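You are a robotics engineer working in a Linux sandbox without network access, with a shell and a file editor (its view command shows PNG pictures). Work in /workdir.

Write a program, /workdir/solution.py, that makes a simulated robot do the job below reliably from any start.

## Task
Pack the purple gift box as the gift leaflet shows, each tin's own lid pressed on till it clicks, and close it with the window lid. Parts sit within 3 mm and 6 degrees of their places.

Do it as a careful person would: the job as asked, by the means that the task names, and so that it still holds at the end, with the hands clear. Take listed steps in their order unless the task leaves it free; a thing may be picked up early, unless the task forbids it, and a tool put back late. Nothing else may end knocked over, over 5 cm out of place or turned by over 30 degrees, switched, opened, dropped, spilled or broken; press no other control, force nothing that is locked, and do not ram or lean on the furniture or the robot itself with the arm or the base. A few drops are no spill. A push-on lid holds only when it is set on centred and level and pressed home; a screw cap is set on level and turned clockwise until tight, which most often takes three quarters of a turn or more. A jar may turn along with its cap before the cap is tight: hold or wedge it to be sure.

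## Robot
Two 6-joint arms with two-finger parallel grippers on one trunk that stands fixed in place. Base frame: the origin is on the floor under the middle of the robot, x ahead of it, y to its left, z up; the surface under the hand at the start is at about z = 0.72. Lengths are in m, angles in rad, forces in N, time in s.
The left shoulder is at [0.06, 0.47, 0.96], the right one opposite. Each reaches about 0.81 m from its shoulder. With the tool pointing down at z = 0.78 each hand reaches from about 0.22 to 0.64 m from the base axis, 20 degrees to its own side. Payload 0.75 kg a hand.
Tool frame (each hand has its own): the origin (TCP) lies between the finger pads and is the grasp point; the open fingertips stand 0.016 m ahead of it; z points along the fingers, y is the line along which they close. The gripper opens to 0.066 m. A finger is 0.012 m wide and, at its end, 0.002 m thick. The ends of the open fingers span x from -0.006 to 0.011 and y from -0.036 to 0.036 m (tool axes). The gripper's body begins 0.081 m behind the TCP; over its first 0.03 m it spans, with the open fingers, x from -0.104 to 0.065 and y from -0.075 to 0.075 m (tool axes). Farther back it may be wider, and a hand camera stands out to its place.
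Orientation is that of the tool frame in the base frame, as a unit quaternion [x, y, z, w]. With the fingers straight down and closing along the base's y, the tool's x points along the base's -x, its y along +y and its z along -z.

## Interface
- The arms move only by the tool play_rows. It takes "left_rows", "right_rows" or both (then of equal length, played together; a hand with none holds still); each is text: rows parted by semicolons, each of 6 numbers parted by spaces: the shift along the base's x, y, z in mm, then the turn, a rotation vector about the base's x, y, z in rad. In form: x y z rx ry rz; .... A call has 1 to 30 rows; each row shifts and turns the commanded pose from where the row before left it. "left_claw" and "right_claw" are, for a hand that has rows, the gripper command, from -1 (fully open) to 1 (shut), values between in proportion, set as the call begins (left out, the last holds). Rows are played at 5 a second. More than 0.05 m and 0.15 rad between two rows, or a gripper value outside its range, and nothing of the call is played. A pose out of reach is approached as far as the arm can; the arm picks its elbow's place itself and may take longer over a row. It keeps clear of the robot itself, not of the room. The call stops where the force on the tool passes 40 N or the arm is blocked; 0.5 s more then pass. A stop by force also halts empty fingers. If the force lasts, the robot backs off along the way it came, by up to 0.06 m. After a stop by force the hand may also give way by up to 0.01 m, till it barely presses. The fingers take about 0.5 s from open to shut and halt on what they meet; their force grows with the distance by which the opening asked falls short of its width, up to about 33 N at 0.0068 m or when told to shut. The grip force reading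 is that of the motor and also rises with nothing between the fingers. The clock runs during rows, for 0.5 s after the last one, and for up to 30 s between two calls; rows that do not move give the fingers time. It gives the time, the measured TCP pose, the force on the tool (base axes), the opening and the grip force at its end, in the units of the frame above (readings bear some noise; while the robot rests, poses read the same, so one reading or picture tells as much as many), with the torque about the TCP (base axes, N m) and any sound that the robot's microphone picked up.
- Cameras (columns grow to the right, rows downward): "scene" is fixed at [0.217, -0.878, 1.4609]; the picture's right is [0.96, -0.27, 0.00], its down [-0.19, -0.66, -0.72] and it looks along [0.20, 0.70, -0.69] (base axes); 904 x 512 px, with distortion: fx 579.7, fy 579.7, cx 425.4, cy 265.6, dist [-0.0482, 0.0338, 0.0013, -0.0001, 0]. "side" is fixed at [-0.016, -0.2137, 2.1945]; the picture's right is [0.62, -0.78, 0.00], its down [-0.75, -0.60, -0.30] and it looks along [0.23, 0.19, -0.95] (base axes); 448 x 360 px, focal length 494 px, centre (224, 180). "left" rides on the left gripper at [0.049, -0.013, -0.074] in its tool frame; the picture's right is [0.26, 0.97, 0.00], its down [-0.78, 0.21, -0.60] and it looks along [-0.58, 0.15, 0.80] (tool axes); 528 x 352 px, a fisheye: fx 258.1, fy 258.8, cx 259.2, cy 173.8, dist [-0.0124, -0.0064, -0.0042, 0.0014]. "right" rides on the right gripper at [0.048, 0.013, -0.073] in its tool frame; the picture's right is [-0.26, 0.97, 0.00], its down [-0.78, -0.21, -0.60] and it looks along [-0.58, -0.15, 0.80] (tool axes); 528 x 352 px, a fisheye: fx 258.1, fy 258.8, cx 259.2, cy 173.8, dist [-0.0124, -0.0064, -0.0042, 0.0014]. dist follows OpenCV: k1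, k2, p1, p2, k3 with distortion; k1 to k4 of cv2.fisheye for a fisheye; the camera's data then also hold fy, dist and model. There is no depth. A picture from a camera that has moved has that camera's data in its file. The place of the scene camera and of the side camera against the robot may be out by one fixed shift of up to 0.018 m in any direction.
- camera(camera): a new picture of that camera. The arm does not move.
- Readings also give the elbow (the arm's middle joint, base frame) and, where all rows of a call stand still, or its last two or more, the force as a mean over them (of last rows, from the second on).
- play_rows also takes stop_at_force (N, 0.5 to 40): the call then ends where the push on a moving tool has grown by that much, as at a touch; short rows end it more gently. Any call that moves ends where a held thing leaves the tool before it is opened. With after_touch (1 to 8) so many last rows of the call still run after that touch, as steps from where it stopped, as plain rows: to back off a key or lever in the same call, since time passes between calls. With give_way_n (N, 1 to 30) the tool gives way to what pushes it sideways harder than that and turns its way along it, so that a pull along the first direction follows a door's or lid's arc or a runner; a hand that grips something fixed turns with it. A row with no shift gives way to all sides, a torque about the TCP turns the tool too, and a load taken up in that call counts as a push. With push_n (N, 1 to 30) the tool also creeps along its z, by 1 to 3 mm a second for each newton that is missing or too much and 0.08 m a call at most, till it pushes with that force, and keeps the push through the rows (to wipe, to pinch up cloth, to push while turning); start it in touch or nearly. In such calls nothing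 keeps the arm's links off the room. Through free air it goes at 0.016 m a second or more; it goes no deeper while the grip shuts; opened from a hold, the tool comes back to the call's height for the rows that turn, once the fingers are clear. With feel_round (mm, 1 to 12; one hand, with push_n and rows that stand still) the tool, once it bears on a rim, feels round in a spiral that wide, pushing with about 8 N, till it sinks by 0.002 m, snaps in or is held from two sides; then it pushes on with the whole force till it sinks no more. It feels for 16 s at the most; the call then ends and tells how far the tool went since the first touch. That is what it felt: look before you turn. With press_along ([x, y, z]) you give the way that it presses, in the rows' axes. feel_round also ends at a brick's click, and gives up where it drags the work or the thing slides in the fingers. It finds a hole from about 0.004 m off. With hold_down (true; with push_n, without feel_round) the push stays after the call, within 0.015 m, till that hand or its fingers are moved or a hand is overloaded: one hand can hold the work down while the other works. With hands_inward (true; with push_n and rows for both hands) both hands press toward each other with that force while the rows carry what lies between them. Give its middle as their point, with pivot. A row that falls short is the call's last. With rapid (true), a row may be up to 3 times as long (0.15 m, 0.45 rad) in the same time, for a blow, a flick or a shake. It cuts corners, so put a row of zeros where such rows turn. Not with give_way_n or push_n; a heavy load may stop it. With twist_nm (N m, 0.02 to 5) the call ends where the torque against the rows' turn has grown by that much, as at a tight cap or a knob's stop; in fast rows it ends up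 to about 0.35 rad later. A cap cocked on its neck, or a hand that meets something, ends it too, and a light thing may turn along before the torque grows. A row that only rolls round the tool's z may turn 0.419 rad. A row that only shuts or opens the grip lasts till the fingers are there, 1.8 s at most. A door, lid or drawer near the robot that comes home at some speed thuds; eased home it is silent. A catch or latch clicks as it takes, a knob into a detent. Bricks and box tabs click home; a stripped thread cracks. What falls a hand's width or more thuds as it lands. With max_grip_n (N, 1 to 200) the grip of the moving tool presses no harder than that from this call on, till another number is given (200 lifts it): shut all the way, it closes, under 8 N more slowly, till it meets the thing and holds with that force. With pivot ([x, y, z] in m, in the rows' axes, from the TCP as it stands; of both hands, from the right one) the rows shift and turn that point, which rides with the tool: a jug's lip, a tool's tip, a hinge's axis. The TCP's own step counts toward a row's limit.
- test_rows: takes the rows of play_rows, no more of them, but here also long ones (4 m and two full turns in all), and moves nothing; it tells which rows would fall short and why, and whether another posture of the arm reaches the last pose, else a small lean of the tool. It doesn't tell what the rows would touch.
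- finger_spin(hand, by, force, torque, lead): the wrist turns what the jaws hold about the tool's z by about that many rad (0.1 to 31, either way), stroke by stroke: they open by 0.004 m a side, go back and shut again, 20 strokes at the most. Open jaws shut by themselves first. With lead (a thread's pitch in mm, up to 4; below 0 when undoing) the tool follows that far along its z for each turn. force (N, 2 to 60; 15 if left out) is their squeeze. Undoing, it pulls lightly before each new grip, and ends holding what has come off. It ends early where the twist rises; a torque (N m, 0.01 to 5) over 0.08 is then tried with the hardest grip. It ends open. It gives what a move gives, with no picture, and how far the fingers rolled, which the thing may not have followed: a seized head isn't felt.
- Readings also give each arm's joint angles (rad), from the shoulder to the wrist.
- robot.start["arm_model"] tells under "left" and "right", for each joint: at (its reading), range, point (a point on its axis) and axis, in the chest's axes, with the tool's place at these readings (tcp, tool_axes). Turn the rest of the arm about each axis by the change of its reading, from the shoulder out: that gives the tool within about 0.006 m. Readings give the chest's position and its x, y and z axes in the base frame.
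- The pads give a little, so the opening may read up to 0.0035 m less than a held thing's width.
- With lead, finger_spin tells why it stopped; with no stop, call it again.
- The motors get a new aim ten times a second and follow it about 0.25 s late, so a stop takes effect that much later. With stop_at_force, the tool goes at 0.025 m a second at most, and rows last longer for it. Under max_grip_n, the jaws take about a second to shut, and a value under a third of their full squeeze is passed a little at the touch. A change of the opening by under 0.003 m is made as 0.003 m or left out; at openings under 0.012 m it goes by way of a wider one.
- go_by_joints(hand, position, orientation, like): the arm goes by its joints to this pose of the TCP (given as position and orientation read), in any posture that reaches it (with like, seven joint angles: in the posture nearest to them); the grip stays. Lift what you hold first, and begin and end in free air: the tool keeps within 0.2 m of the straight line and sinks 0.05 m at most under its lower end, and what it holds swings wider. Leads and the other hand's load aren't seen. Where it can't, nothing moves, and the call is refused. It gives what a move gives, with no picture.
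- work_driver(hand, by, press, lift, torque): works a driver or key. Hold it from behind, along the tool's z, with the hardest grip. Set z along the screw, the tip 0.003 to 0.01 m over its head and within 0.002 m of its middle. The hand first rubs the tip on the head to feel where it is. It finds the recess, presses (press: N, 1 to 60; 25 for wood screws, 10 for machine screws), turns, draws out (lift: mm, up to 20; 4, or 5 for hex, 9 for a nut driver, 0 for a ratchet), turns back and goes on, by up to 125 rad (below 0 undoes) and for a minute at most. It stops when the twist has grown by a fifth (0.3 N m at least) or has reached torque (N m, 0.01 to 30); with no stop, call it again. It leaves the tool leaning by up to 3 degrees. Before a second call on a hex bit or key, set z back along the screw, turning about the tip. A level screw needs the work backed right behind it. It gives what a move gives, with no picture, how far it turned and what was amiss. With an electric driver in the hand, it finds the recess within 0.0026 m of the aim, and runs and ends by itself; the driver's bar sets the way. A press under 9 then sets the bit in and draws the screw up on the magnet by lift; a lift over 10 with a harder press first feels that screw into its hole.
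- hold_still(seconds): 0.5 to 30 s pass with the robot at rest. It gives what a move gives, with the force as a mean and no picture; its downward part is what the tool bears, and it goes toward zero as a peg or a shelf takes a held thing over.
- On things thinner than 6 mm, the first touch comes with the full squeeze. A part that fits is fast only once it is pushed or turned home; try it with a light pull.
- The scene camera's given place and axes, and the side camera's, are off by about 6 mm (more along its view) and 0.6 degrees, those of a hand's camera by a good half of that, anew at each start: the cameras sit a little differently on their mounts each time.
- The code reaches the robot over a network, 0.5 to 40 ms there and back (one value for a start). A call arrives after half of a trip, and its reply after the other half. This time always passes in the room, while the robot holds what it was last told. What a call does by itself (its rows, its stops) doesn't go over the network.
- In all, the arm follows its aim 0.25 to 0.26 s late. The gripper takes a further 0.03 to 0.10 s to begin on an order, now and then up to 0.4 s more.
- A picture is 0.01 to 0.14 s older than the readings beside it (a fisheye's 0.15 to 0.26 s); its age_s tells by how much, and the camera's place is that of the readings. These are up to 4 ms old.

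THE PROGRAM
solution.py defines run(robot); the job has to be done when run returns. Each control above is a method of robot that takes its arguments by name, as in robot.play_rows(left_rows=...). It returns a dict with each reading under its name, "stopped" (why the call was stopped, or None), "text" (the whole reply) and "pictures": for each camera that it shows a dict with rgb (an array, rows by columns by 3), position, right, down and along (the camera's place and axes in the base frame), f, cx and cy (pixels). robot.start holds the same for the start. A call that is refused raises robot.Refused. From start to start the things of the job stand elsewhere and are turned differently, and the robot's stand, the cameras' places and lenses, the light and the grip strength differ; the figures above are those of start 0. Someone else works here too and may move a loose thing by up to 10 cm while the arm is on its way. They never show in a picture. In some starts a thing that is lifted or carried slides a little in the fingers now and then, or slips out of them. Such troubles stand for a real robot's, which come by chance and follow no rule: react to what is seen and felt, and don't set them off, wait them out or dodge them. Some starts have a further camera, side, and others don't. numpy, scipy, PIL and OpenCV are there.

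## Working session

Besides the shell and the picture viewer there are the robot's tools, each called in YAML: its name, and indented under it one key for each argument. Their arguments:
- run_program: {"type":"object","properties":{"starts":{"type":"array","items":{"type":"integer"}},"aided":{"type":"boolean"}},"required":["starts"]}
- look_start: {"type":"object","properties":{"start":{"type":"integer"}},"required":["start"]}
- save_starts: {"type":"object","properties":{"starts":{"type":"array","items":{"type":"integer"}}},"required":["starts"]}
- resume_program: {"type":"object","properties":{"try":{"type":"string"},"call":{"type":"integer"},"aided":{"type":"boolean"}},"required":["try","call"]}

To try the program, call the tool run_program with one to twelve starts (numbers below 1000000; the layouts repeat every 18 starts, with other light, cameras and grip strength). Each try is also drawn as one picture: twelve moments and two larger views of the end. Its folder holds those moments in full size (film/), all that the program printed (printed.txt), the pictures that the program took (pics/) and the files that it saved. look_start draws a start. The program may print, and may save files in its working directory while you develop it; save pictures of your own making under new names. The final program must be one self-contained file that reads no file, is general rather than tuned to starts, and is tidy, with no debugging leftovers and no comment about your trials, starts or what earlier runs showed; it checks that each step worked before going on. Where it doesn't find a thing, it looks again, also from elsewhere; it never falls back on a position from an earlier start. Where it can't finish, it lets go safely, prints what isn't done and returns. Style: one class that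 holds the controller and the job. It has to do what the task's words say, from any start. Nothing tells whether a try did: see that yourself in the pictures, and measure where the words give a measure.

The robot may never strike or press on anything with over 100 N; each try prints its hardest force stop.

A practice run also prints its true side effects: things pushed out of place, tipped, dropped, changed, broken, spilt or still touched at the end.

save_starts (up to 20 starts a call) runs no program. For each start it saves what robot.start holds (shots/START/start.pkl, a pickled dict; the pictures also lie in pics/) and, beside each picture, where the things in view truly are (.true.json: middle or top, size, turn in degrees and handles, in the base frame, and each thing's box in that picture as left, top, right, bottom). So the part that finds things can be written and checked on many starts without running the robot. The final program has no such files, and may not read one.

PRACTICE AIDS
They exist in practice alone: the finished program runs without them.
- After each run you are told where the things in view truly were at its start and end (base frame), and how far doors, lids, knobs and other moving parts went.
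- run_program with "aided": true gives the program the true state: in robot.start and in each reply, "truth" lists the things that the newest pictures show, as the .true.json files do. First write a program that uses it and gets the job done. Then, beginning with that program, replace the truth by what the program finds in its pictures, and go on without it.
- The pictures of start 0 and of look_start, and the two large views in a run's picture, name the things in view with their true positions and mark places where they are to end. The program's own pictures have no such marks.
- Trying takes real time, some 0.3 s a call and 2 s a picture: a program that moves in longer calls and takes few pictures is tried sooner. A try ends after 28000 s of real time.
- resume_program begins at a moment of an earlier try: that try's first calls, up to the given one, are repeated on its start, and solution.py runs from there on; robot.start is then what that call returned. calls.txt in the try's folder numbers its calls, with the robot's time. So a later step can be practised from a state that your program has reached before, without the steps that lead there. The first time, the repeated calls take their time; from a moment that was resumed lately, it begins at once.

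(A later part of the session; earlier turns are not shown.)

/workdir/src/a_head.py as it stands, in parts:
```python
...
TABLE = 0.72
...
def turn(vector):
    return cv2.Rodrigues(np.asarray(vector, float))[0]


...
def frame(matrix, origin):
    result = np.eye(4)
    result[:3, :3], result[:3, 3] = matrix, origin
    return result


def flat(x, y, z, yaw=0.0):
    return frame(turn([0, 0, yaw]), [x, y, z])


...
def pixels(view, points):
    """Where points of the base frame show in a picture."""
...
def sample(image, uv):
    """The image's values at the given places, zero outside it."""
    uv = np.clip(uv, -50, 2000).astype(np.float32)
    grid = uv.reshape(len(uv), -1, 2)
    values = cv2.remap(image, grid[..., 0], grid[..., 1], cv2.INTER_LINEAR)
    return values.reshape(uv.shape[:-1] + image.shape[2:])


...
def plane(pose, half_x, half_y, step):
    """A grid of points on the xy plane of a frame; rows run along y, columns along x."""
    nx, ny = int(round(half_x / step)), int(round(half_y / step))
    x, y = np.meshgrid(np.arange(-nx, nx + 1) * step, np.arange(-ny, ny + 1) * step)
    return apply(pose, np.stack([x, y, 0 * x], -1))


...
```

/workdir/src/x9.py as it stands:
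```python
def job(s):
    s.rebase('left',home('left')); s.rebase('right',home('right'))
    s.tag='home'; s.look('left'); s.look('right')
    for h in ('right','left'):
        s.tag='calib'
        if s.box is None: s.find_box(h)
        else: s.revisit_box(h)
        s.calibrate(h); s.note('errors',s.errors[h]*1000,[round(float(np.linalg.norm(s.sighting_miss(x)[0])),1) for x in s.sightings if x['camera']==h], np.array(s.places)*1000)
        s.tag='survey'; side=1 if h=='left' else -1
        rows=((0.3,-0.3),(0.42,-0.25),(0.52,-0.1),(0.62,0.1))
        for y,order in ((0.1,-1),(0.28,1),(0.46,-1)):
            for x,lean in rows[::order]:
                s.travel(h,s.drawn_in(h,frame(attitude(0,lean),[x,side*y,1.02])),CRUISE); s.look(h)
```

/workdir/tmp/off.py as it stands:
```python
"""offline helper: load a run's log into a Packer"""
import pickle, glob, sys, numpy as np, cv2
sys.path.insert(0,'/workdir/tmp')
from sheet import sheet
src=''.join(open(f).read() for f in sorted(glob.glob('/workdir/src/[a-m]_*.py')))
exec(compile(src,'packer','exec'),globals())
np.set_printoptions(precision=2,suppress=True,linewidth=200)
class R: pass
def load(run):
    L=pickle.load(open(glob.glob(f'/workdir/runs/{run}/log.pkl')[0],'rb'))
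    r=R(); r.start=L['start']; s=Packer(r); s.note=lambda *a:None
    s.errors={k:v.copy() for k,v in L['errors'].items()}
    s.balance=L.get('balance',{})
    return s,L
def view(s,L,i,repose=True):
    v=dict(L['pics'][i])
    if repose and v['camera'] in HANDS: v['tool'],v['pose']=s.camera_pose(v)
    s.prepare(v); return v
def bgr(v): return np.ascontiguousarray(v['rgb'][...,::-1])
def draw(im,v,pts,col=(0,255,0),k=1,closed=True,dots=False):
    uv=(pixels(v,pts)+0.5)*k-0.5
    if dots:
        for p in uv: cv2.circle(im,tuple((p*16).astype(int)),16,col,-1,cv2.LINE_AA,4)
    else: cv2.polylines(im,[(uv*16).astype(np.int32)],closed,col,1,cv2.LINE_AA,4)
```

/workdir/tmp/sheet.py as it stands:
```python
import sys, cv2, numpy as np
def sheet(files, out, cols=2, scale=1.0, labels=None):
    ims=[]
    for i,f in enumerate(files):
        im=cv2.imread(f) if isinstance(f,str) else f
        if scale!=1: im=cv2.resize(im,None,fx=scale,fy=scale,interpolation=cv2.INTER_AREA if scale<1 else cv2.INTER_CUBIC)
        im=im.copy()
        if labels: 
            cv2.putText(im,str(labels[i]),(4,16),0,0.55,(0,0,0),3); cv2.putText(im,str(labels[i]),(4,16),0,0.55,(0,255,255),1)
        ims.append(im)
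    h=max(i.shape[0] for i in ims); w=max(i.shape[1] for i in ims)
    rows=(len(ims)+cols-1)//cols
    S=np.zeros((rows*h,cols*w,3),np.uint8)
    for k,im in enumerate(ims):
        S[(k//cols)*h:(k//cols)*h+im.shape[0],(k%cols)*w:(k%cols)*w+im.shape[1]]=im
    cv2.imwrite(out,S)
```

run_program:
  starts: [18,21,23,24,25,26,28,30,32]
  aided: true

```text
start 18: the program ran to its end; ended at 121 s after 93 calls; force stops 0; side effects: none; picture: runs/017_start18/film.png
truly, at the start (base frame, m): purple gift box middle [0.42, -0.05, 0.73], turned -90.0 degrees; gold gift candle middle [0.443, -0.395, 0.745], turned -90.0 degrees; black gift candle middle [0.319, -0.49, 0.739], turned -24.0 degrees; silver gift candle middle [0.548, -0.405, 0.745], turned 174.0 degrees; red tea light cup middle [0.244, 0.38, 0.734], turned 129.0 degrees; tea light refill middle [0.386, 0.367, 0.74], turned -26.0 degrees; red tea light cup middle [0.272, 0.281, 0.734], turned 0.0 degrees; tea light refill middle [0.359, 0.261, 0.74], turned 125.0 degrees; red tea light cup middle [0.316, 0.335, 0.734], turned -179.0 degrees; tea light refill middle [0.369, 0.161, 0.74], turned 92.0 degrees; red tea light cup middle [0.283, 0.139, 0.734], turned -111.0 degrees; tea light refill middle [0.369, 0.098, 0.737], turned 106.0 degrees; pink wax melt middle [0.441, -0.225, 0.735], turned 0.0 degrees; green wax melt middle [0.35, -0.199, 0.735], turned -180.0 degrees; orange wax melt middle [0.611, -0.232, 0.73], turned 97.0 degrees; blue match tube middle [0.271, -0.274, 0.747], turned -26.0 degrees
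truly, at the end (base frame, m): purple gift box middle [0.42, -0.05, 0.73], turned -90.0 degrees; gold gift candle middle [0.443, -0.395, 0.745], turned -90.0 degrees; black gift candle middle [0.319, -0.49, 0.739], turned -24.0 degrees; silver gift candle middle [0.548, -0.405, 0.745], turned 174.0 degrees; red tea light cup middle [0.244, 0.38, 0.734], turned 129.0 degrees; tea light refill middle [0.386, 0.367, 0.74], turned -26.0 degrees; red tea light cup middle [0.272, 0.281, 0.734], turned 0.0 degrees; tea light refill middle [0.359, 0.261, 0.74], turned 125.0 degrees; red tea light cup middle [0.316, 0.335, 0.734], turned -179.0 degrees; tea light refill middle [0.369, 0.161, 0.74], turned 92.0 degrees; red tea light cup middle [0.283, 0.139, 0.734], turned -111.0 degrees; tea light refill middle [0.369, 0.098, 0.737], turned 106.0 degrees; pink wax melt middle [0.441, -0.225, 0.735], turned 0.0 degrees; green wax melt middle [0.35, -0.199, 0.735], turned -180.0 degrees; orange wax melt middle [0.611, -0.232, 0.73], turned 97.0 degrees; blue match tube middle [0.271, -0.274, 0.747], turned -26.0 degrees

start 21: the program ran to its end; ended at 121 s after 93 calls; force stops 0; side effects: none; picture: runs/017_start21/film.png
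truly, at the start (base frame, m): purple gift box middle [0.47, -0.1, 0.73], turned -90.0 degrees; gold gift candle middle [0.484, -0.539, 0.739], turned 47.0 degrees; black gift candle middle [0.394, -0.492, 0.744], turned -107.0 degrees; silver gift candle middle [0.597, -0.503, 0.743], turned 166.0 degrees; red tea light cup middle [0.291, 0.31, 0.733], turned -157.0 degrees; tea light refill middle [0.391, 0.302, 0.74], turned 0.0 degrees; red tea light cup middle [0.322, 0.231, 0.734], turned 0.0 degrees; tea light refill middle [0.391, 0.231, 0.74], turned 0.0 degrees; red tea light cup middle [0.322, 0.16, 0.734], turned 0.0 degrees; tea light refill middle [0.402, 0.142, 0.74], turned -171.0 degrees; red tea light cup middle [0.308, 0.052, 0.733], turned -121.0 degrees; tea light refill middle [0.428, 0.055, 0.739], turned -43.0 degrees; pink wax melt middle [0.497, -0.266, 0.735], turned 134.0 degrees; green wax melt middle [0.436, -0.249, 0.735], turned -11.0 degrees; orange wax melt middle [0.601, -0.256, 0.735], turned 103.0 degrees; blue match tube middle [0.344, -0.406, 0.747], turned 89.0 degrees
truly, at the end (base frame, m): purple gift box middle [0.47, -0.1, 0.73], turned -90.0 degrees; gold gift candle middle [0.484, -0.539, 0.739], turned 47.0 degrees; black gift candle middle [0.394, -0.492, 0.744], turned -107.0 degrees; silver gift candle middle [0.597, -0.503, 0.743], turned 166.0 degrees; red tea light cup middle [0.291, 0.31, 0.733], turned -157.0 degrees; tea light refill middle [0.391, 0.302, 0.74], turned 0.0 degrees; red tea light cup middle [0.322, 0.231, 0.734], turned 0.0 degrees; tea light refill middle [0.391, 0.231, 0.74], turned 0.0 degrees; red tea light cup middle [0.322, 0.16, 0.734], turned 0.0 degrees; tea light refill middle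 [0.402, 0.142, 0.74], turned -171.0 degrees; red tea light cup middle [0.308, 0.052, 0.733], turned -121.0 degrees; tea light refill middle [0.428, 0.055, 0.739], turned -43.0 degrees; pink wax melt middle [0.497, -0.266, 0.735], turned 134.0 degrees; green wax melt middle [0.436, -0.249, 0.735], turned -11.0 degrees; orange wax melt middle [0.601, -0.256, 0.735], turned 103.0 degrees; blue match tube middle [0.344, -0.406, 0.747], turned 89.0 degrees

start 23: the program ran to its end; ended at 122 s after 93 calls; force stops 0; side effects: none; picture: runs/017_start23/film.png
truly, at the start (base frame, m): purple gift box middle [0.483, 0.055, 0.73], turned -93.0 degrees; gold gift candle middle [0.493, -0.295, 0.745], turned -90.0 degrees; black gift candle middle [0.465, -0.394, 0.739], turned -75.0 degrees; silver gift candle middle [0.61, -0.318, 0.745], turned 67.0 degrees; red tea light cup middle [0.302, 0.45, 0.734], turned 119.0 degrees; tea light refill middle [0.399, 0.489, 0.739], turned 49.0 degrees; red tea light cup middle [0.312, 0.385, 0.734], turned -2.0 degrees; tea light refill middle [0.381, 0.383, 0.74], turned -2.0 degrees; red tea light cup middle [0.31, 0.314, 0.734], turned -2.0 degrees; tea light refill middle [0.379, 0.312, 0.74], turned -2.0 degrees; red tea light cup middle [0.336, 0.237, 0.734], turned 50.0 degrees; tea light refill middle [0.404, 0.217, 0.74], turned -16.0 degrees; pink wax melt middle [0.491, -0.125, 0.735], turned 0.0 degrees; green wax melt middle [0.436, -0.098, 0.735], turned -21.0 degrees; orange wax melt middle [0.692, -0.181, 0.73], turned 30.0 degrees; blue match tube middle [0.344, -0.303, 0.747], turned -41.0 degrees
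truly, at the end (base frame, m): purple gift box middle [0.483, 0.055, 0.73], turned -93.0 degrees; gold gift candle middle [0.493, -0.295, 0.745], turned -90.0 degrees; black gift candle middle [0.465, -0.394, 0.739], turned -75.0 degrees; silver gift candle middle [0.61, -0.318, 0.745], turned 67.0 degrees; red tea light cup middle [0.302, 0.45, 0.734], turned 119.0 degrees; tea light refill middle [0.399, 0.489, 0.739], turned 49.0 degrees; red tea light cup middle [0.312, 0.385, 0.734], turned -2.0 degrees; tea light refill middle [0.381, 0.383, 0.74], turned -2.0 degrees; red tea light cup middle [0.31, 0.314, 0.734], turned -2.0 degrees; tea light refill middle [0.379, 0.312, 0.74], turned -2.0 degrees; red tea light cup middle [0.336, 0.237, 0.734], turned 50.0 degrees; tea light refill middle [0.404, 0.217, 0.74], turned -16.0 degrees; pink wax melt middle [0.491, -0.125, 0.735], turned 0.0 degrees; green wax melt middle [0.436, -0.098, 0.735], turned -21.0 degrees; orange wax melt middle [0.692, -0.181, 0.73], turned 30.0 degrees; blue match tube middle [0.344, -0.303, 0.747], turned -41.0 degrees

start 24: the program ran to its end; ended at 124 s after 93 calls; force stops 0; side effects: none; picture: runs/017_start24/film.png
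truly, at the start (base frame, m): purple gift box middle [0.409, 0.067, 0.73], turned 160.0 degrees; gold gift candle middle [0.425, -0.383, 0.739], turned -72.0 degrees; black gift candle middle [0.356, -0.295, 0.745], turned -90.0 degrees; silver gift candle middle [0.565, -0.342, 0.745], turned 28.0 degrees; red tea light cup middle [0.269, 0.478, 0.734], turned -137.0 degrees; tea light refill middle [0.355, 0.486, 0.739], turned 99.0 degrees; red tea light cup middle [0.258, 0.382, 0.734], turned 140.0 degrees; tea light refill middle [0.341, 0.381, 0.74], turned 0.0 degrees; red tea light cup middle [0.242, 0.307, 0.733], turned 129.0 degrees; tea light refill middle [0.341, 0.31, 0.74], turned 0.0 degrees; red tea light cup middle [0.272, 0.239, 0.734], turned 0.0 degrees; tea light refill middle [0.341, 0.239, 0.74], turned 0.0 degrees; pink wax melt middle [0.428, -0.086, 0.733], turned 56.0 degrees; green wax melt middle [0.344, -0.086, 0.733], turned -153.0 degrees; orange wax melt middle [0.62, -0.211, 0.73], turned -29.0 degrees; blue match tube middle [0.271, -0.27, 0.747], turned -169.0 degrees
truly, at the end (base frame, m): purple gift box middle [0.409, 0.067, 0.73], turned 160.0 degrees; gold gift candle middle [0.425, -0.383, 0.739], turned -72.0 degrees; black gift candle middle [0.356, -0.295, 0.745], turned -90.0 degrees; silver gift candle middle [0.565, -0.342, 0.745], turned 28.0 degrees; red tea light cup middle [0.269, 0.478, 0.734], turned -137.0 degrees; tea light refill middle [0.355, 0.486, 0.739], turned 99.0 degrees; red tea light cup middle [0.258, 0.382, 0.734], turned 140.0 degrees; tea light refill middle [0.341, 0.381, 0.74], turned 0.0 degrees; red tea light cup middle [0.242, 0.307, 0.733], turned 129.0 degrees; tea light refill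 middle [0.341, 0.31, 0.74], turned 0.0 degrees; red tea light cup middle [0.272, 0.239, 0.734], turned 0.0 degrees; tea light refill middle [0.341, 0.239, 0.74], turned 0.0 degrees; pink wax melt middle [0.428, -0.086, 0.733], turned 56.0 degrees; green wax melt middle [0.344, -0.086, 0.733], turned -153.0 degrees; orange wax melt middle [0.62, -0.211, 0.73], turned -29.0 degrees; blue match tube middle [0.271, -0.27, 0.747], turned -169.0 degrees

start 25: the program ran to its end; ended at 116 s after 93 calls; force stops 0; side effects: none; picture: runs/017_start25/film.png
truly, at the start (base frame, m): purple gift box middle [0.585, -0.101, 0.73], turned -173.0 degrees; gold gift candle middle [0.569, -0.534, 0.739], turned 110.0 degrees; black gift candle middle [0.516, -0.431, 0.745], turned -91.0 degrees; silver gift candle middle [0.706, -0.468, 0.745], turned -103.0 degrees; red tea light cup middle [0.398, 0.319, 0.734], turned -70.0 degrees; tea light refill middle [0.477, 0.308, 0.74], turned 3.0 degrees; red tea light cup middle [0.412, 0.233, 0.734], turned 3.0 degrees; tea light refill middle [0.48, 0.25, 0.74], turned 32.0 degrees; red tea light cup middle [0.416, 0.162, 0.734], turned 3.0 degrees; tea light refill middle [0.485, 0.166, 0.74], turned 3.0 degrees; red tea light cup middle [0.409, 0.056, 0.733], turned 19.0 degrees; tea light refill middle [0.489, 0.095, 0.74], turned 3.0 degrees; pink wax melt middle [0.605, -0.264, 0.735], turned -1.0 degrees; green wax melt middle [0.549, -0.252, 0.735], turned 180.0 degrees; orange wax melt middle [0.718, -0.247, 0.735], turned -17.0 degrees; blue match tube middle [0.447, -0.374, 0.747], turned -22.0 degrees
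truly, at the end (base frame, m): purple gift box middle [0.585, -0.101, 0.73], turned -173.0 degrees; gold gift candle middle [0.569, -0.534, 0.739], turned 110.0 degrees; black gift candle middle [0.516, -0.431, 0.745], turned -91.0 degrees; silver gift candle middle [0.706, -0.468, 0.745], turned -103.0 degrees; red tea light cup middle [0.398, 0.319, 0.734], turned -70.0 degrees; tea light refill middle [0.477, 0.308, 0.74], turned 3.0 degrees; red tea light cup middle [0.412, 0.233, 0.734], turned 3.0 degrees; tea light refill middle [0.48, 0.25, 0.74], turned 32.0 degrees; red tea light cup middle [0.416, 0.162, 0.734], turned 3.0 degrees; tea light refill middle [0.485, 0.166, 0.74], turned 3.0 degrees; red tea light cup middle [0.409, 0.056, 0.733], turned 19.0 degrees; tea light refill middle [0.489, 0.095, 0.74], turned 3.0 degrees; pink wax melt middle [0.605, -0.264, 0.735], turned -1.0 degrees; green wax melt middle [0.549, -0.252, 0.735], turned 180.0 degrees; orange wax melt middle [0.718, -0.247, 0.735], turned -17.0 degrees; blue match tube middle [0.447, -0.374, 0.747], turned -22.0 degrees

start 26: the program ran to its end; ended at 122 s after 95 calls; force stops 0; side effects: none; picture: runs/017_start26/film.png
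truly, at the start (base frame, m): purple gift box middle [0.462, 0.01, 0.73], turned 168.0 degrees; gold gift candle middle [0.401, -0.339, 0.745], turned -113.0 degrees; black gift candle middle [0.36, -0.435, 0.739], turned 4.0 degrees; silver gift candle middle [0.58, -0.345, 0.745], turned -90.0 degrees; red tea light cup middle [0.322, 0.402, 0.734], turned 0.0 degrees; tea light refill middle [0.391, 0.402, 0.74], turned 0.0 degrees; red tea light cup middle [0.282, 0.337, 0.732], turned -176.0 degrees; tea light refill middle [0.391, 0.331, 0.74], turned 0.0 degrees; red tea light cup middle [0.322, 0.26, 0.734], turned 0.0 degrees; tea light refill middle [0.382, 0.269, 0.74], turned -174.0 degrees; red tea light cup middle [0.322, 0.189, 0.734], turned 0.0 degrees; tea light refill middle [0.391, 0.189, 0.74], turned 0.0 degrees; pink wax melt middle [0.461, -0.17, 0.735], turned 111.0 degrees; green wax melt middle [0.402, -0.175, 0.735], turned 0.0 degrees; orange wax melt middle [0.634, -0.211, 0.733], turned -43.0 degrees; blue match tube middle [0.328, -0.283, 0.747], turned 107.0 degrees
truly, at the end (base frame, m): purple gift box middle [0.462, 0.01, 0.73], turned 168.0 degrees; gold gift candle middle [0.401, -0.339, 0.745], turned -113.0 degrees; black gift candle middle [0.36, -0.435, 0.739], turned 4.0 degrees; silver gift candle middle [0.58, -0.345, 0.745], turned -90.0 degrees; red tea light cup middle [0.322, 0.402, 0.734], turned 0.0 degrees; tea light refill middle [0.391, 0.402, 0.74], turned 0.0 degrees; red tea light cup middle [0.282, 0.337, 0.732], turned -176.0 degrees; tea light refill middle [0.391, 0.331, 0.74], turned 0.0 degrees; red tea light cup middle [0.322, 0.26, 0.734], turned 0.0 degrees; tea light refill middle [0.382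, 0.269, 0.74], turned -174.0 degrees; red tea light cup middle [0.322, 0.189, 0.734], turned 0.0 degrees; tea light refill middle [0.391, 0.189, 0.74], turned 0.0 degrees; pink wax melt middle [0.461, -0.17, 0.735], turned 111.0 degrees; green wax melt middle [0.402, -0.175, 0.735], turned 0.0 degrees; orange wax melt middle [0.634, -0.211, 0.733], turned -43.0 degrees; blue match tube middle [0.328, -0.283, 0.747], turned 107.0 degrees

start 28: the program ran to its end; ended at 120 s after 93 calls; force stops 0; side effects: none; picture: runs/017_start28/film.png
truly, at the start (base frame, m): purple gift box middle [0.438, -0.002, 0.73], turned -9.0 degrees; gold gift candle middle [0.493, -0.345, 0.745], turned -90.0 degrees; black gift candle middle [0.41, -0.402, 0.743], turned 174.0 degrees; silver gift candle middle [0.594, -0.403, 0.743], turned -151.0 degrees; red tea light cup middle [0.294, 0.419, 0.734], turned 116.0 degrees; tea light refill middle [0.391, 0.402, 0.74], turned 0.0 degrees; red tea light cup middle [0.298, 0.35, 0.734], turned -87.0 degrees; tea light refill middle [0.391, 0.331, 0.74], turned 0.0 degrees; red tea light cup middle [0.322, 0.26, 0.734], turned 0.0 degrees; tea light refill middle [0.391, 0.26, 0.74], turned 0.0 degrees; red tea light cup middle [0.29, 0.151, 0.732], turned -63.0 degrees; tea light refill middle [0.532, 0.152, 0.738], turned -15.0 degrees; pink wax melt middle [0.491, -0.175, 0.735], turned 0.0 degrees; green wax melt middle [0.436, -0.176, 0.735], turned -115.0 degrees; orange wax melt middle [0.68, -0.254, 0.73], turned -123.0 degrees; blue match tube middle [0.336, -0.376, 0.747], turned 177.0 degrees
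truly, at the end (base frame, m): purple gift box middle [0.438, -0.002, 0.73], turned -9.0 degrees; gold gift candle middle [0.493, -0.345, 0.745], turned -90.0 degrees; black gift candle middle [0.41, -0.402, 0.743], turned 174.0 degrees; silver gift candle middle [0.594, -0.403, 0.743], turned -151.0 degrees; red tea light cup middle [0.294, 0.419, 0.734], turned 116.0 degrees; tea light refill middle [0.391, 0.402, 0.74], turned 0.0 degrees; red tea light cup middle [0.298, 0.35, 0.734], turned -87.0 degrees; tea light refill middle [0.391, 0.331, 0.74], turned 0.0 degrees; red tea light cup middle [0.322, 0.26, 0.734], turned 0.0 degrees; tea light refill middle [0.391, 0.26, 0.74], turned 0.0 degrees; red tea light cup middle [0.29, 0.151, 0.732], turned -63.0 degrees; tea light refill middle [0.532, 0.152, 0.738], turned -15.0 degrees; pink wax melt middle [0.491, -0.175, 0.735], turned 0.0 degrees; green wax melt middle [0.436, -0.176, 0.735], turned -115.0 degrees; orange wax melt middle [0.68, -0.254, 0.73], turned -123.0 degrees; blue match tube middle [0.336, -0.376, 0.747], turned 177.0 degrees

start 30: the program ran to its end; ended at 118 s after 93 calls; force stops 0; side effects: none; picture: runs/017_start30/film.png
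truly, at the start (base frame, m): purple gift box middle [0.52, 0.0, 0.73], turned -90.0 degrees; gold gift candle middle [0.508, -0.43, 0.739], turned 85.0 degrees; black gift candle middle [0.422, -0.444, 0.739], turned -82.0 degrees; silver gift candle middle [0.659, -0.334, 0.745], turned -129.0 degrees; red tea light cup middle [0.361, 0.422, 0.734], turned 121.0 degrees; tea light refill middle [0.453, 0.432, 0.74], turned 147.0 degrees; red tea light cup middle [0.357, 0.329, 0.734], turned 5.0 degrees; tea light refill middle [0.485, 0.346, 0.74], turned -83.0 degrees; red tea light cup middle [0.363, 0.259, 0.734], turned 5.0 degrees; tea light refill middle [0.431, 0.264, 0.74], turned 5.0 degrees; red tea light cup middle [0.388, 0.166, 0.734], turned -159.0 degrees; tea light refill middle [0.474, 0.16, 0.738], turned -117.0 degrees; pink wax melt middle [0.541, -0.175, 0.735], turned 0.0 degrees; green wax melt middle [0.439, -0.157, 0.735], turned 47.0 degrees; orange wax melt middle [0.59, -0.147, 0.735], turned 65.0 degrees; blue match tube middle [0.38, -0.364, 0.747], turned 28.0 degrees
truly, at the end (base frame, m): purple gift box middle [0.52, 0.0, 0.73], turned -90.0 degrees; gold gift candle middle [0.508, -0.43, 0.739], turned 85.0 degrees; black gift candle middle [0.422, -0.444, 0.739], turned -82.0 degrees; silver gift candle middle [0.659, -0.334, 0.745], turned -129.0 degrees; red tea light cup middle [0.361, 0.422, 0.734], turned 121.0 degrees; tea light refill middle [0.453, 0.432, 0.74], turned 147.0 degrees; red tea light cup middle [0.357, 0.329, 0.734], turned 5.0 degrees; tea light refill middle [0.485, 0.346, 0.74], turned -83.0 degrees; red tea light cup middle [0.363, 0.259, 0.734], turned 5.0 degrees; tea light refill middle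 [0.431, 0.264, 0.74], turned 5.0 degrees; red tea light cup middle [0.388, 0.166, 0.734], turned -159.0 degrees; tea light refill middle [0.474, 0.16, 0.738], turned -117.0 degrees; pink wax melt middle [0.541, -0.175, 0.735], turned 0.0 degrees; green wax melt middle [0.439, -0.157, 0.735], turned 47.0 degrees; orange wax melt middle [0.59, -0.147, 0.735], turned 65.0 degrees; blue match tube middle [0.38, -0.364, 0.747], turned 28.0 degrees

start 32: the program ran to its end; ended at 120 s after 93 calls; force stops 0; side effects: none; picture: runs/017_start32/film.png
truly, at the start (base frame, m): purple gift box middle [0.497, -0.039, 0.73], turned -178.0 degrees; gold gift candle middle [0.51, -0.447, 0.744], turned -138.0 degrees; black gift candle middle [0.426, -0.469, 0.739], turned -179.0 degrees; silver gift candle middle [0.63, -0.395, 0.745], turned -90.0 degrees; red tea light cup middle [0.37, 0.373, 0.734], turned 32.0 degrees; tea light refill middle [0.429, 0.343, 0.74], turned 3.0 degrees; red tea light cup middle [0.364, 0.269, 0.734], turned 3.0 degrees; tea light refill middle [0.433, 0.272, 0.74], turned 3.0 degrees; red tea light cup middle [0.368, 0.198, 0.734], turned 3.0 degrees; tea light refill middle [0.437, 0.201, 0.74], turned 3.0 degrees; red tea light cup middle [0.35, 0.134, 0.734], turned -78.0 degrees; tea light refill middle [0.449, 0.097, 0.739], turned 104.0 degrees; pink wax melt middle [0.541, -0.225, 0.735], turned 0.0 degrees; green wax melt middle [0.44, -0.212, 0.735], turned -171.0 degrees; orange wax melt middle [0.666, -0.17, 0.73], turned 160.0 degrees; blue match tube middle [0.378, -0.395, 0.747], turned -90.0 degrees
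truly, at the end (base frame, m): purple gift box middle [0.497, -0.039, 0.73], turned -178.0 degrees; gold gift candle middle [0.51, -0.447, 0.744], turned -138.0 degrees; black gift candle middle [0.426, -0.469, 0.739], turned -179.0 degrees; silver gift candle middle [0.63, -0.395, 0.745], turned -90.0 degrees; red tea light cup middle [0.37, 0.373, 0.734], turned 32.0 degrees; tea light refill middle [0.429, 0.343, 0.74], turned 3.0 degrees; red tea light cup middle [0.364, 0.269, 0.734], turned 3.0 degrees; tea light refill middle [0.433, 0.272, 0.74], turned 3.0 degrees; red tea light cup middle [0.368, 0.198, 0.734], turned 3.0 degrees; tea light refill middle [0.437, 0.201, 0.74], turned 3.0 degrees; red tea light cup middle [0.35, 0.134, 0.734], turned -78.0 degrees; tea light refill middle [0.449, 0.097, 0.739], turned 104.0 degrees; pink wax melt middle [0.541, -0.225, 0.735], turned 0.0 degrees; green wax melt middle [0.44, -0.212, 0.735], turned -171.0 degrees; orange wax melt middle [0.666, -0.17, 0.73], turned 160.0 degrees; blue match tube middle [0.378, -0.395, 0.747], turned -90.0 degrees
```

```bash
cd /workdir && ls runs | tail -9 && grep -h -E "find|errors|!!" runs/017_*/log.txt | cut -c1-210
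```

```text
017_start18
017_start21
017_start23
017_start24
017_start25
017_start26
017_start28
017_start30
017_start32
[4] find 0.67 [417. -33.] -89.56392069825147
[42] errors [-0.1 -2.8 -2.1 41.7 29.2 23.8  1.8  0.5  3.  -1.7  1.1  1.2] [1.6, 2.3, 3.4, 1.9, 2.2, 4.1, 2.4, 0.8, 1.6, 3.1] [[  409.6   -43.6 -1561.9]]
[100] errors [  3.5   3.5  -7.1 -35.6 -33.3 -33.4   2.3   7.   -5.3   3.9   1.2  -0.5] [1.3, 1.6, 3.2, 2.4, 2.4, 1.4, 3.6, 1.3, 2.0, 1.8] [[  422.8   -55.2 -1586.7]]
[3] find 0.35 [480. -93.] -89.56392069825147
[40] errors [ 0.4  0.5 -8.5 37.3 36.   1.   1.5  1.4 -3.7 -1.   5.4  4. ] [4.1, 3.3, 2.5, 2.5, 2.4, 1.9, 2.8, 2.3, 2.0, 4.8] [[  461.7   -93.5 -1569.6]]
[100] errors [-12.5   1.2 -12.3   7.  -14.4  63.    1.    0.7  -4.4  -5.5  -3.7  -1.3] [1.7, 2.1, 6.4, 3.0, 3.5, 0.9, 1.9, 2.7, 7.7, 2.8] [[  470.   -103.  -1581.4]]
[3] find 0.32 [501.  48.] -94.14758305929806
[40] errors [  1.    6.4  -6.6 -46.7  25.9 -44.    2.7  -1.2   0.4  -4.4  -0.1  -1.9] [1.0, 1.3, 2.8, 2.9, 1.9, 1.6, 2.5, 3.2, 2.0, 3.5] [[  486.3    48.6 -1638.4]]
[100] errors [-31.7   6.4 -12.   43.4 -35.8  89.4   0.5   0.2  -2.9  -7.7   1.2   3.2] [0.8, 2.2, 1.4, 4.0, 3.2, 1.6, 2.0, 1.1, 1.9, 1.3] [[  485.6    49.4 -1639.9]]
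[4] find 0.64 [405.  66.] 160.4281826366305
[40] errors [  0.1   1.5  -2.9 -10.3  42.3 -31.3   2.2   1.5   2.2  -0.8   5.    2.3] [1.2, 1.6, 1.6, 4.9, 1.5, 1.3, 6.0, 1.5, 1.6, 2.8] [[ 402.6   67.4 2784. ]]
[103] errors [-3.5 -3.1  1.7 -6.4  2.5 28.2  1.6  1.4 -5.3 -2.4 -1.5 -0.8] [2.5, 1.8, 1.4, 1.6, 1.8, 1.9, 3.3, 1.7, 1.4, 4.3] [[ 405.5   65.6 2778.6]]
[3] find 0.59 [ 570. -108.] -172.06984319709
[37] errors [  0.2   2.4 -10.1  52.6  58.3 -18.7  -2.6   2.1  -5.7   1.1   3.9   3.2] [2.0, 3.5, 2.5, 3.1, 2.8, 2.0, 3.0, 1.0, 2.3, 1.6] [[  570.1   -87.9 -3011.5]]
[95] errors [  3.1  -2.9   0.5 -26.2   4.7 -12.2   0.9   1.5  -2.1  -4.1   1.7   0.7] [1.1, 2.8, 4.7, 5.9, 2.3, 2.6, 2.2, 4.9, 3.1] [[  581.7  -104.2 -3032.2]]
[3] find 0.11 [462.   6.] 165.0118449976771
[8] find 0.59 [456.   0.] 165.0118449976771
[41] errors [ -0.8   3.4  -3.1 -15.4 -37.6 -41.5  -0.    3.2  -3.5   4.2   1.   -0.4] [2.8, 1.5, 2.6, 3.3, 1.9, 3.1, 2.8, 1.8, 4.6, 2.3] [[ 471.6    9.3 2935.5]]
[101] errors [ 32.8   2.4  -5.8 -44.7  44.4 -13.9   1.9   2.8   3.5  -3.4  -1.9  -2.4] [1.6, 1.2, 4.9, 3.9, 2.1, 2.3, 5.9, 2.1, 2.9, 1.9] [[ 464.    15.7 2950.2]]
[3] find 0.57 [444. -15.] -7.057998199412895
[40] errors [  0.5  -0.5   0.3 -11.   19.6  14.3   0.4   2.3  -4.4  -5.1   1.6   1.3] [1.6, 3.1, 3.6, 1.8, 2.1, 1.5, 2.4, 1.6, 1.8, 3.5] [[ 435.2   -3.4 -158.5]]
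[99] errors [-6.9  1.2  2.7 33.  29.8 29.7 -2.6 -1.5  2.1 -1.4  2.4  3.3] [2.0, 4.9, 4.7, 2.1, 1.9, 2.4, 3.8, 3.0, 3.7, 1.5] [[ 432.8   -1.4 -156.5]]
[3] find 0.58 [528.   3.] -89.56392069825147
[38] errors [  0.2   6.9 -13.4 -46.1 -21.2  -5.8  -1.7   1.7   2.6   1.5  -1.9  -1.2] [2.9, 2.8, 1.0, 2.4, 0.9, 2.1, 2.3, 2.7, 3.5, 1.7] [[  534.     -8.7 -1588.4]]
[97] errors [ 17.5   3.   -5.5 -32.6  -3.8 -38.2   0.4   3.6   0.9  -0.8   0.3  -0.8] [1.2, 2.0, 3.1, 3.5, 1.9, 1.9, 1.8, 1.8, 2.5, 2.4] [[  524.4     1.1 -1569.2]]
[3] find 0.63 [504. -72.] -176.65350555813657
[38] errors [ 0.   2.6 -9.1 36.3  3.6  1.2 -3.   2.1 -3.1 -5.5 -4.6 -2.8] [3.7, 1.7, 5.8, 3.8, 4.6, 3.6, 1.8, 2.1, 2.1, 2.6] [[  493.5   -30.3 -3086.6]]
[98] errors [ 14.2   0.8  -4.7 -25.4   7.7 -63.8   4.5  -1.1  -1.6  -0.    0.7  -2.5] [1.9, 2.3, 3.1, 2.5, 1.1, 2.3, 2.3, 4.2, 2.4, 1.6] [[  500.2   -37.  -3103.7]]
```

```bash
cd /workdir/tmp && cat > e5.py <<'EOF'
from off import *
from d4 import truths,kind_of
RUNS=sorted(r.split('/')[-1] for r in glob.glob('/workdir/runs/017_*'))
if __name__=='__main__':
  ims=[]
  for run in RUNS:
    s,L=load(run); V=[view(s,L,i) for i,p in enumerate(L['pics']) if p['tag']=='survey']
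    grid=plane(flat(0.52,0,TABLE+0.003,-np.pi/2)@frame(turn([np.pi,0,0]),[0,0,0]),0.66,0.38,.0025)
    votes=np.zeros(grid.shape)
    for v in V:
        uv=pixels(v,grid); d=v['pose'][:3,3]-grid; w=np.clip((d[...,2]/np.linalg.norm(d,axis=-1)-0.5)*3,0,1)*sample(v['free'],uv)
        r,g,b=cv2.split(sample(v['smooth'],uv)+1); r,b=r/g,b/g
        green=(r>.78)&(r<.97)&(b>.76)&(b<.96)&(g>25)&(g<245); cork=(r>1.22)&(r<1.7)&(b>.6)&(b<.87)&(g>18)
        votes+=np.dstack([~green&~cork,green,cork])*w[...,None]
    ims.append(np.uint8(255*votes/np.maximum(votes.sum(2,keepdims=True),0.3)))
  sheet(ims,'a.png',3,labels=RUNS)
EOF
python3 e5.py
```

```text
(no output)
```

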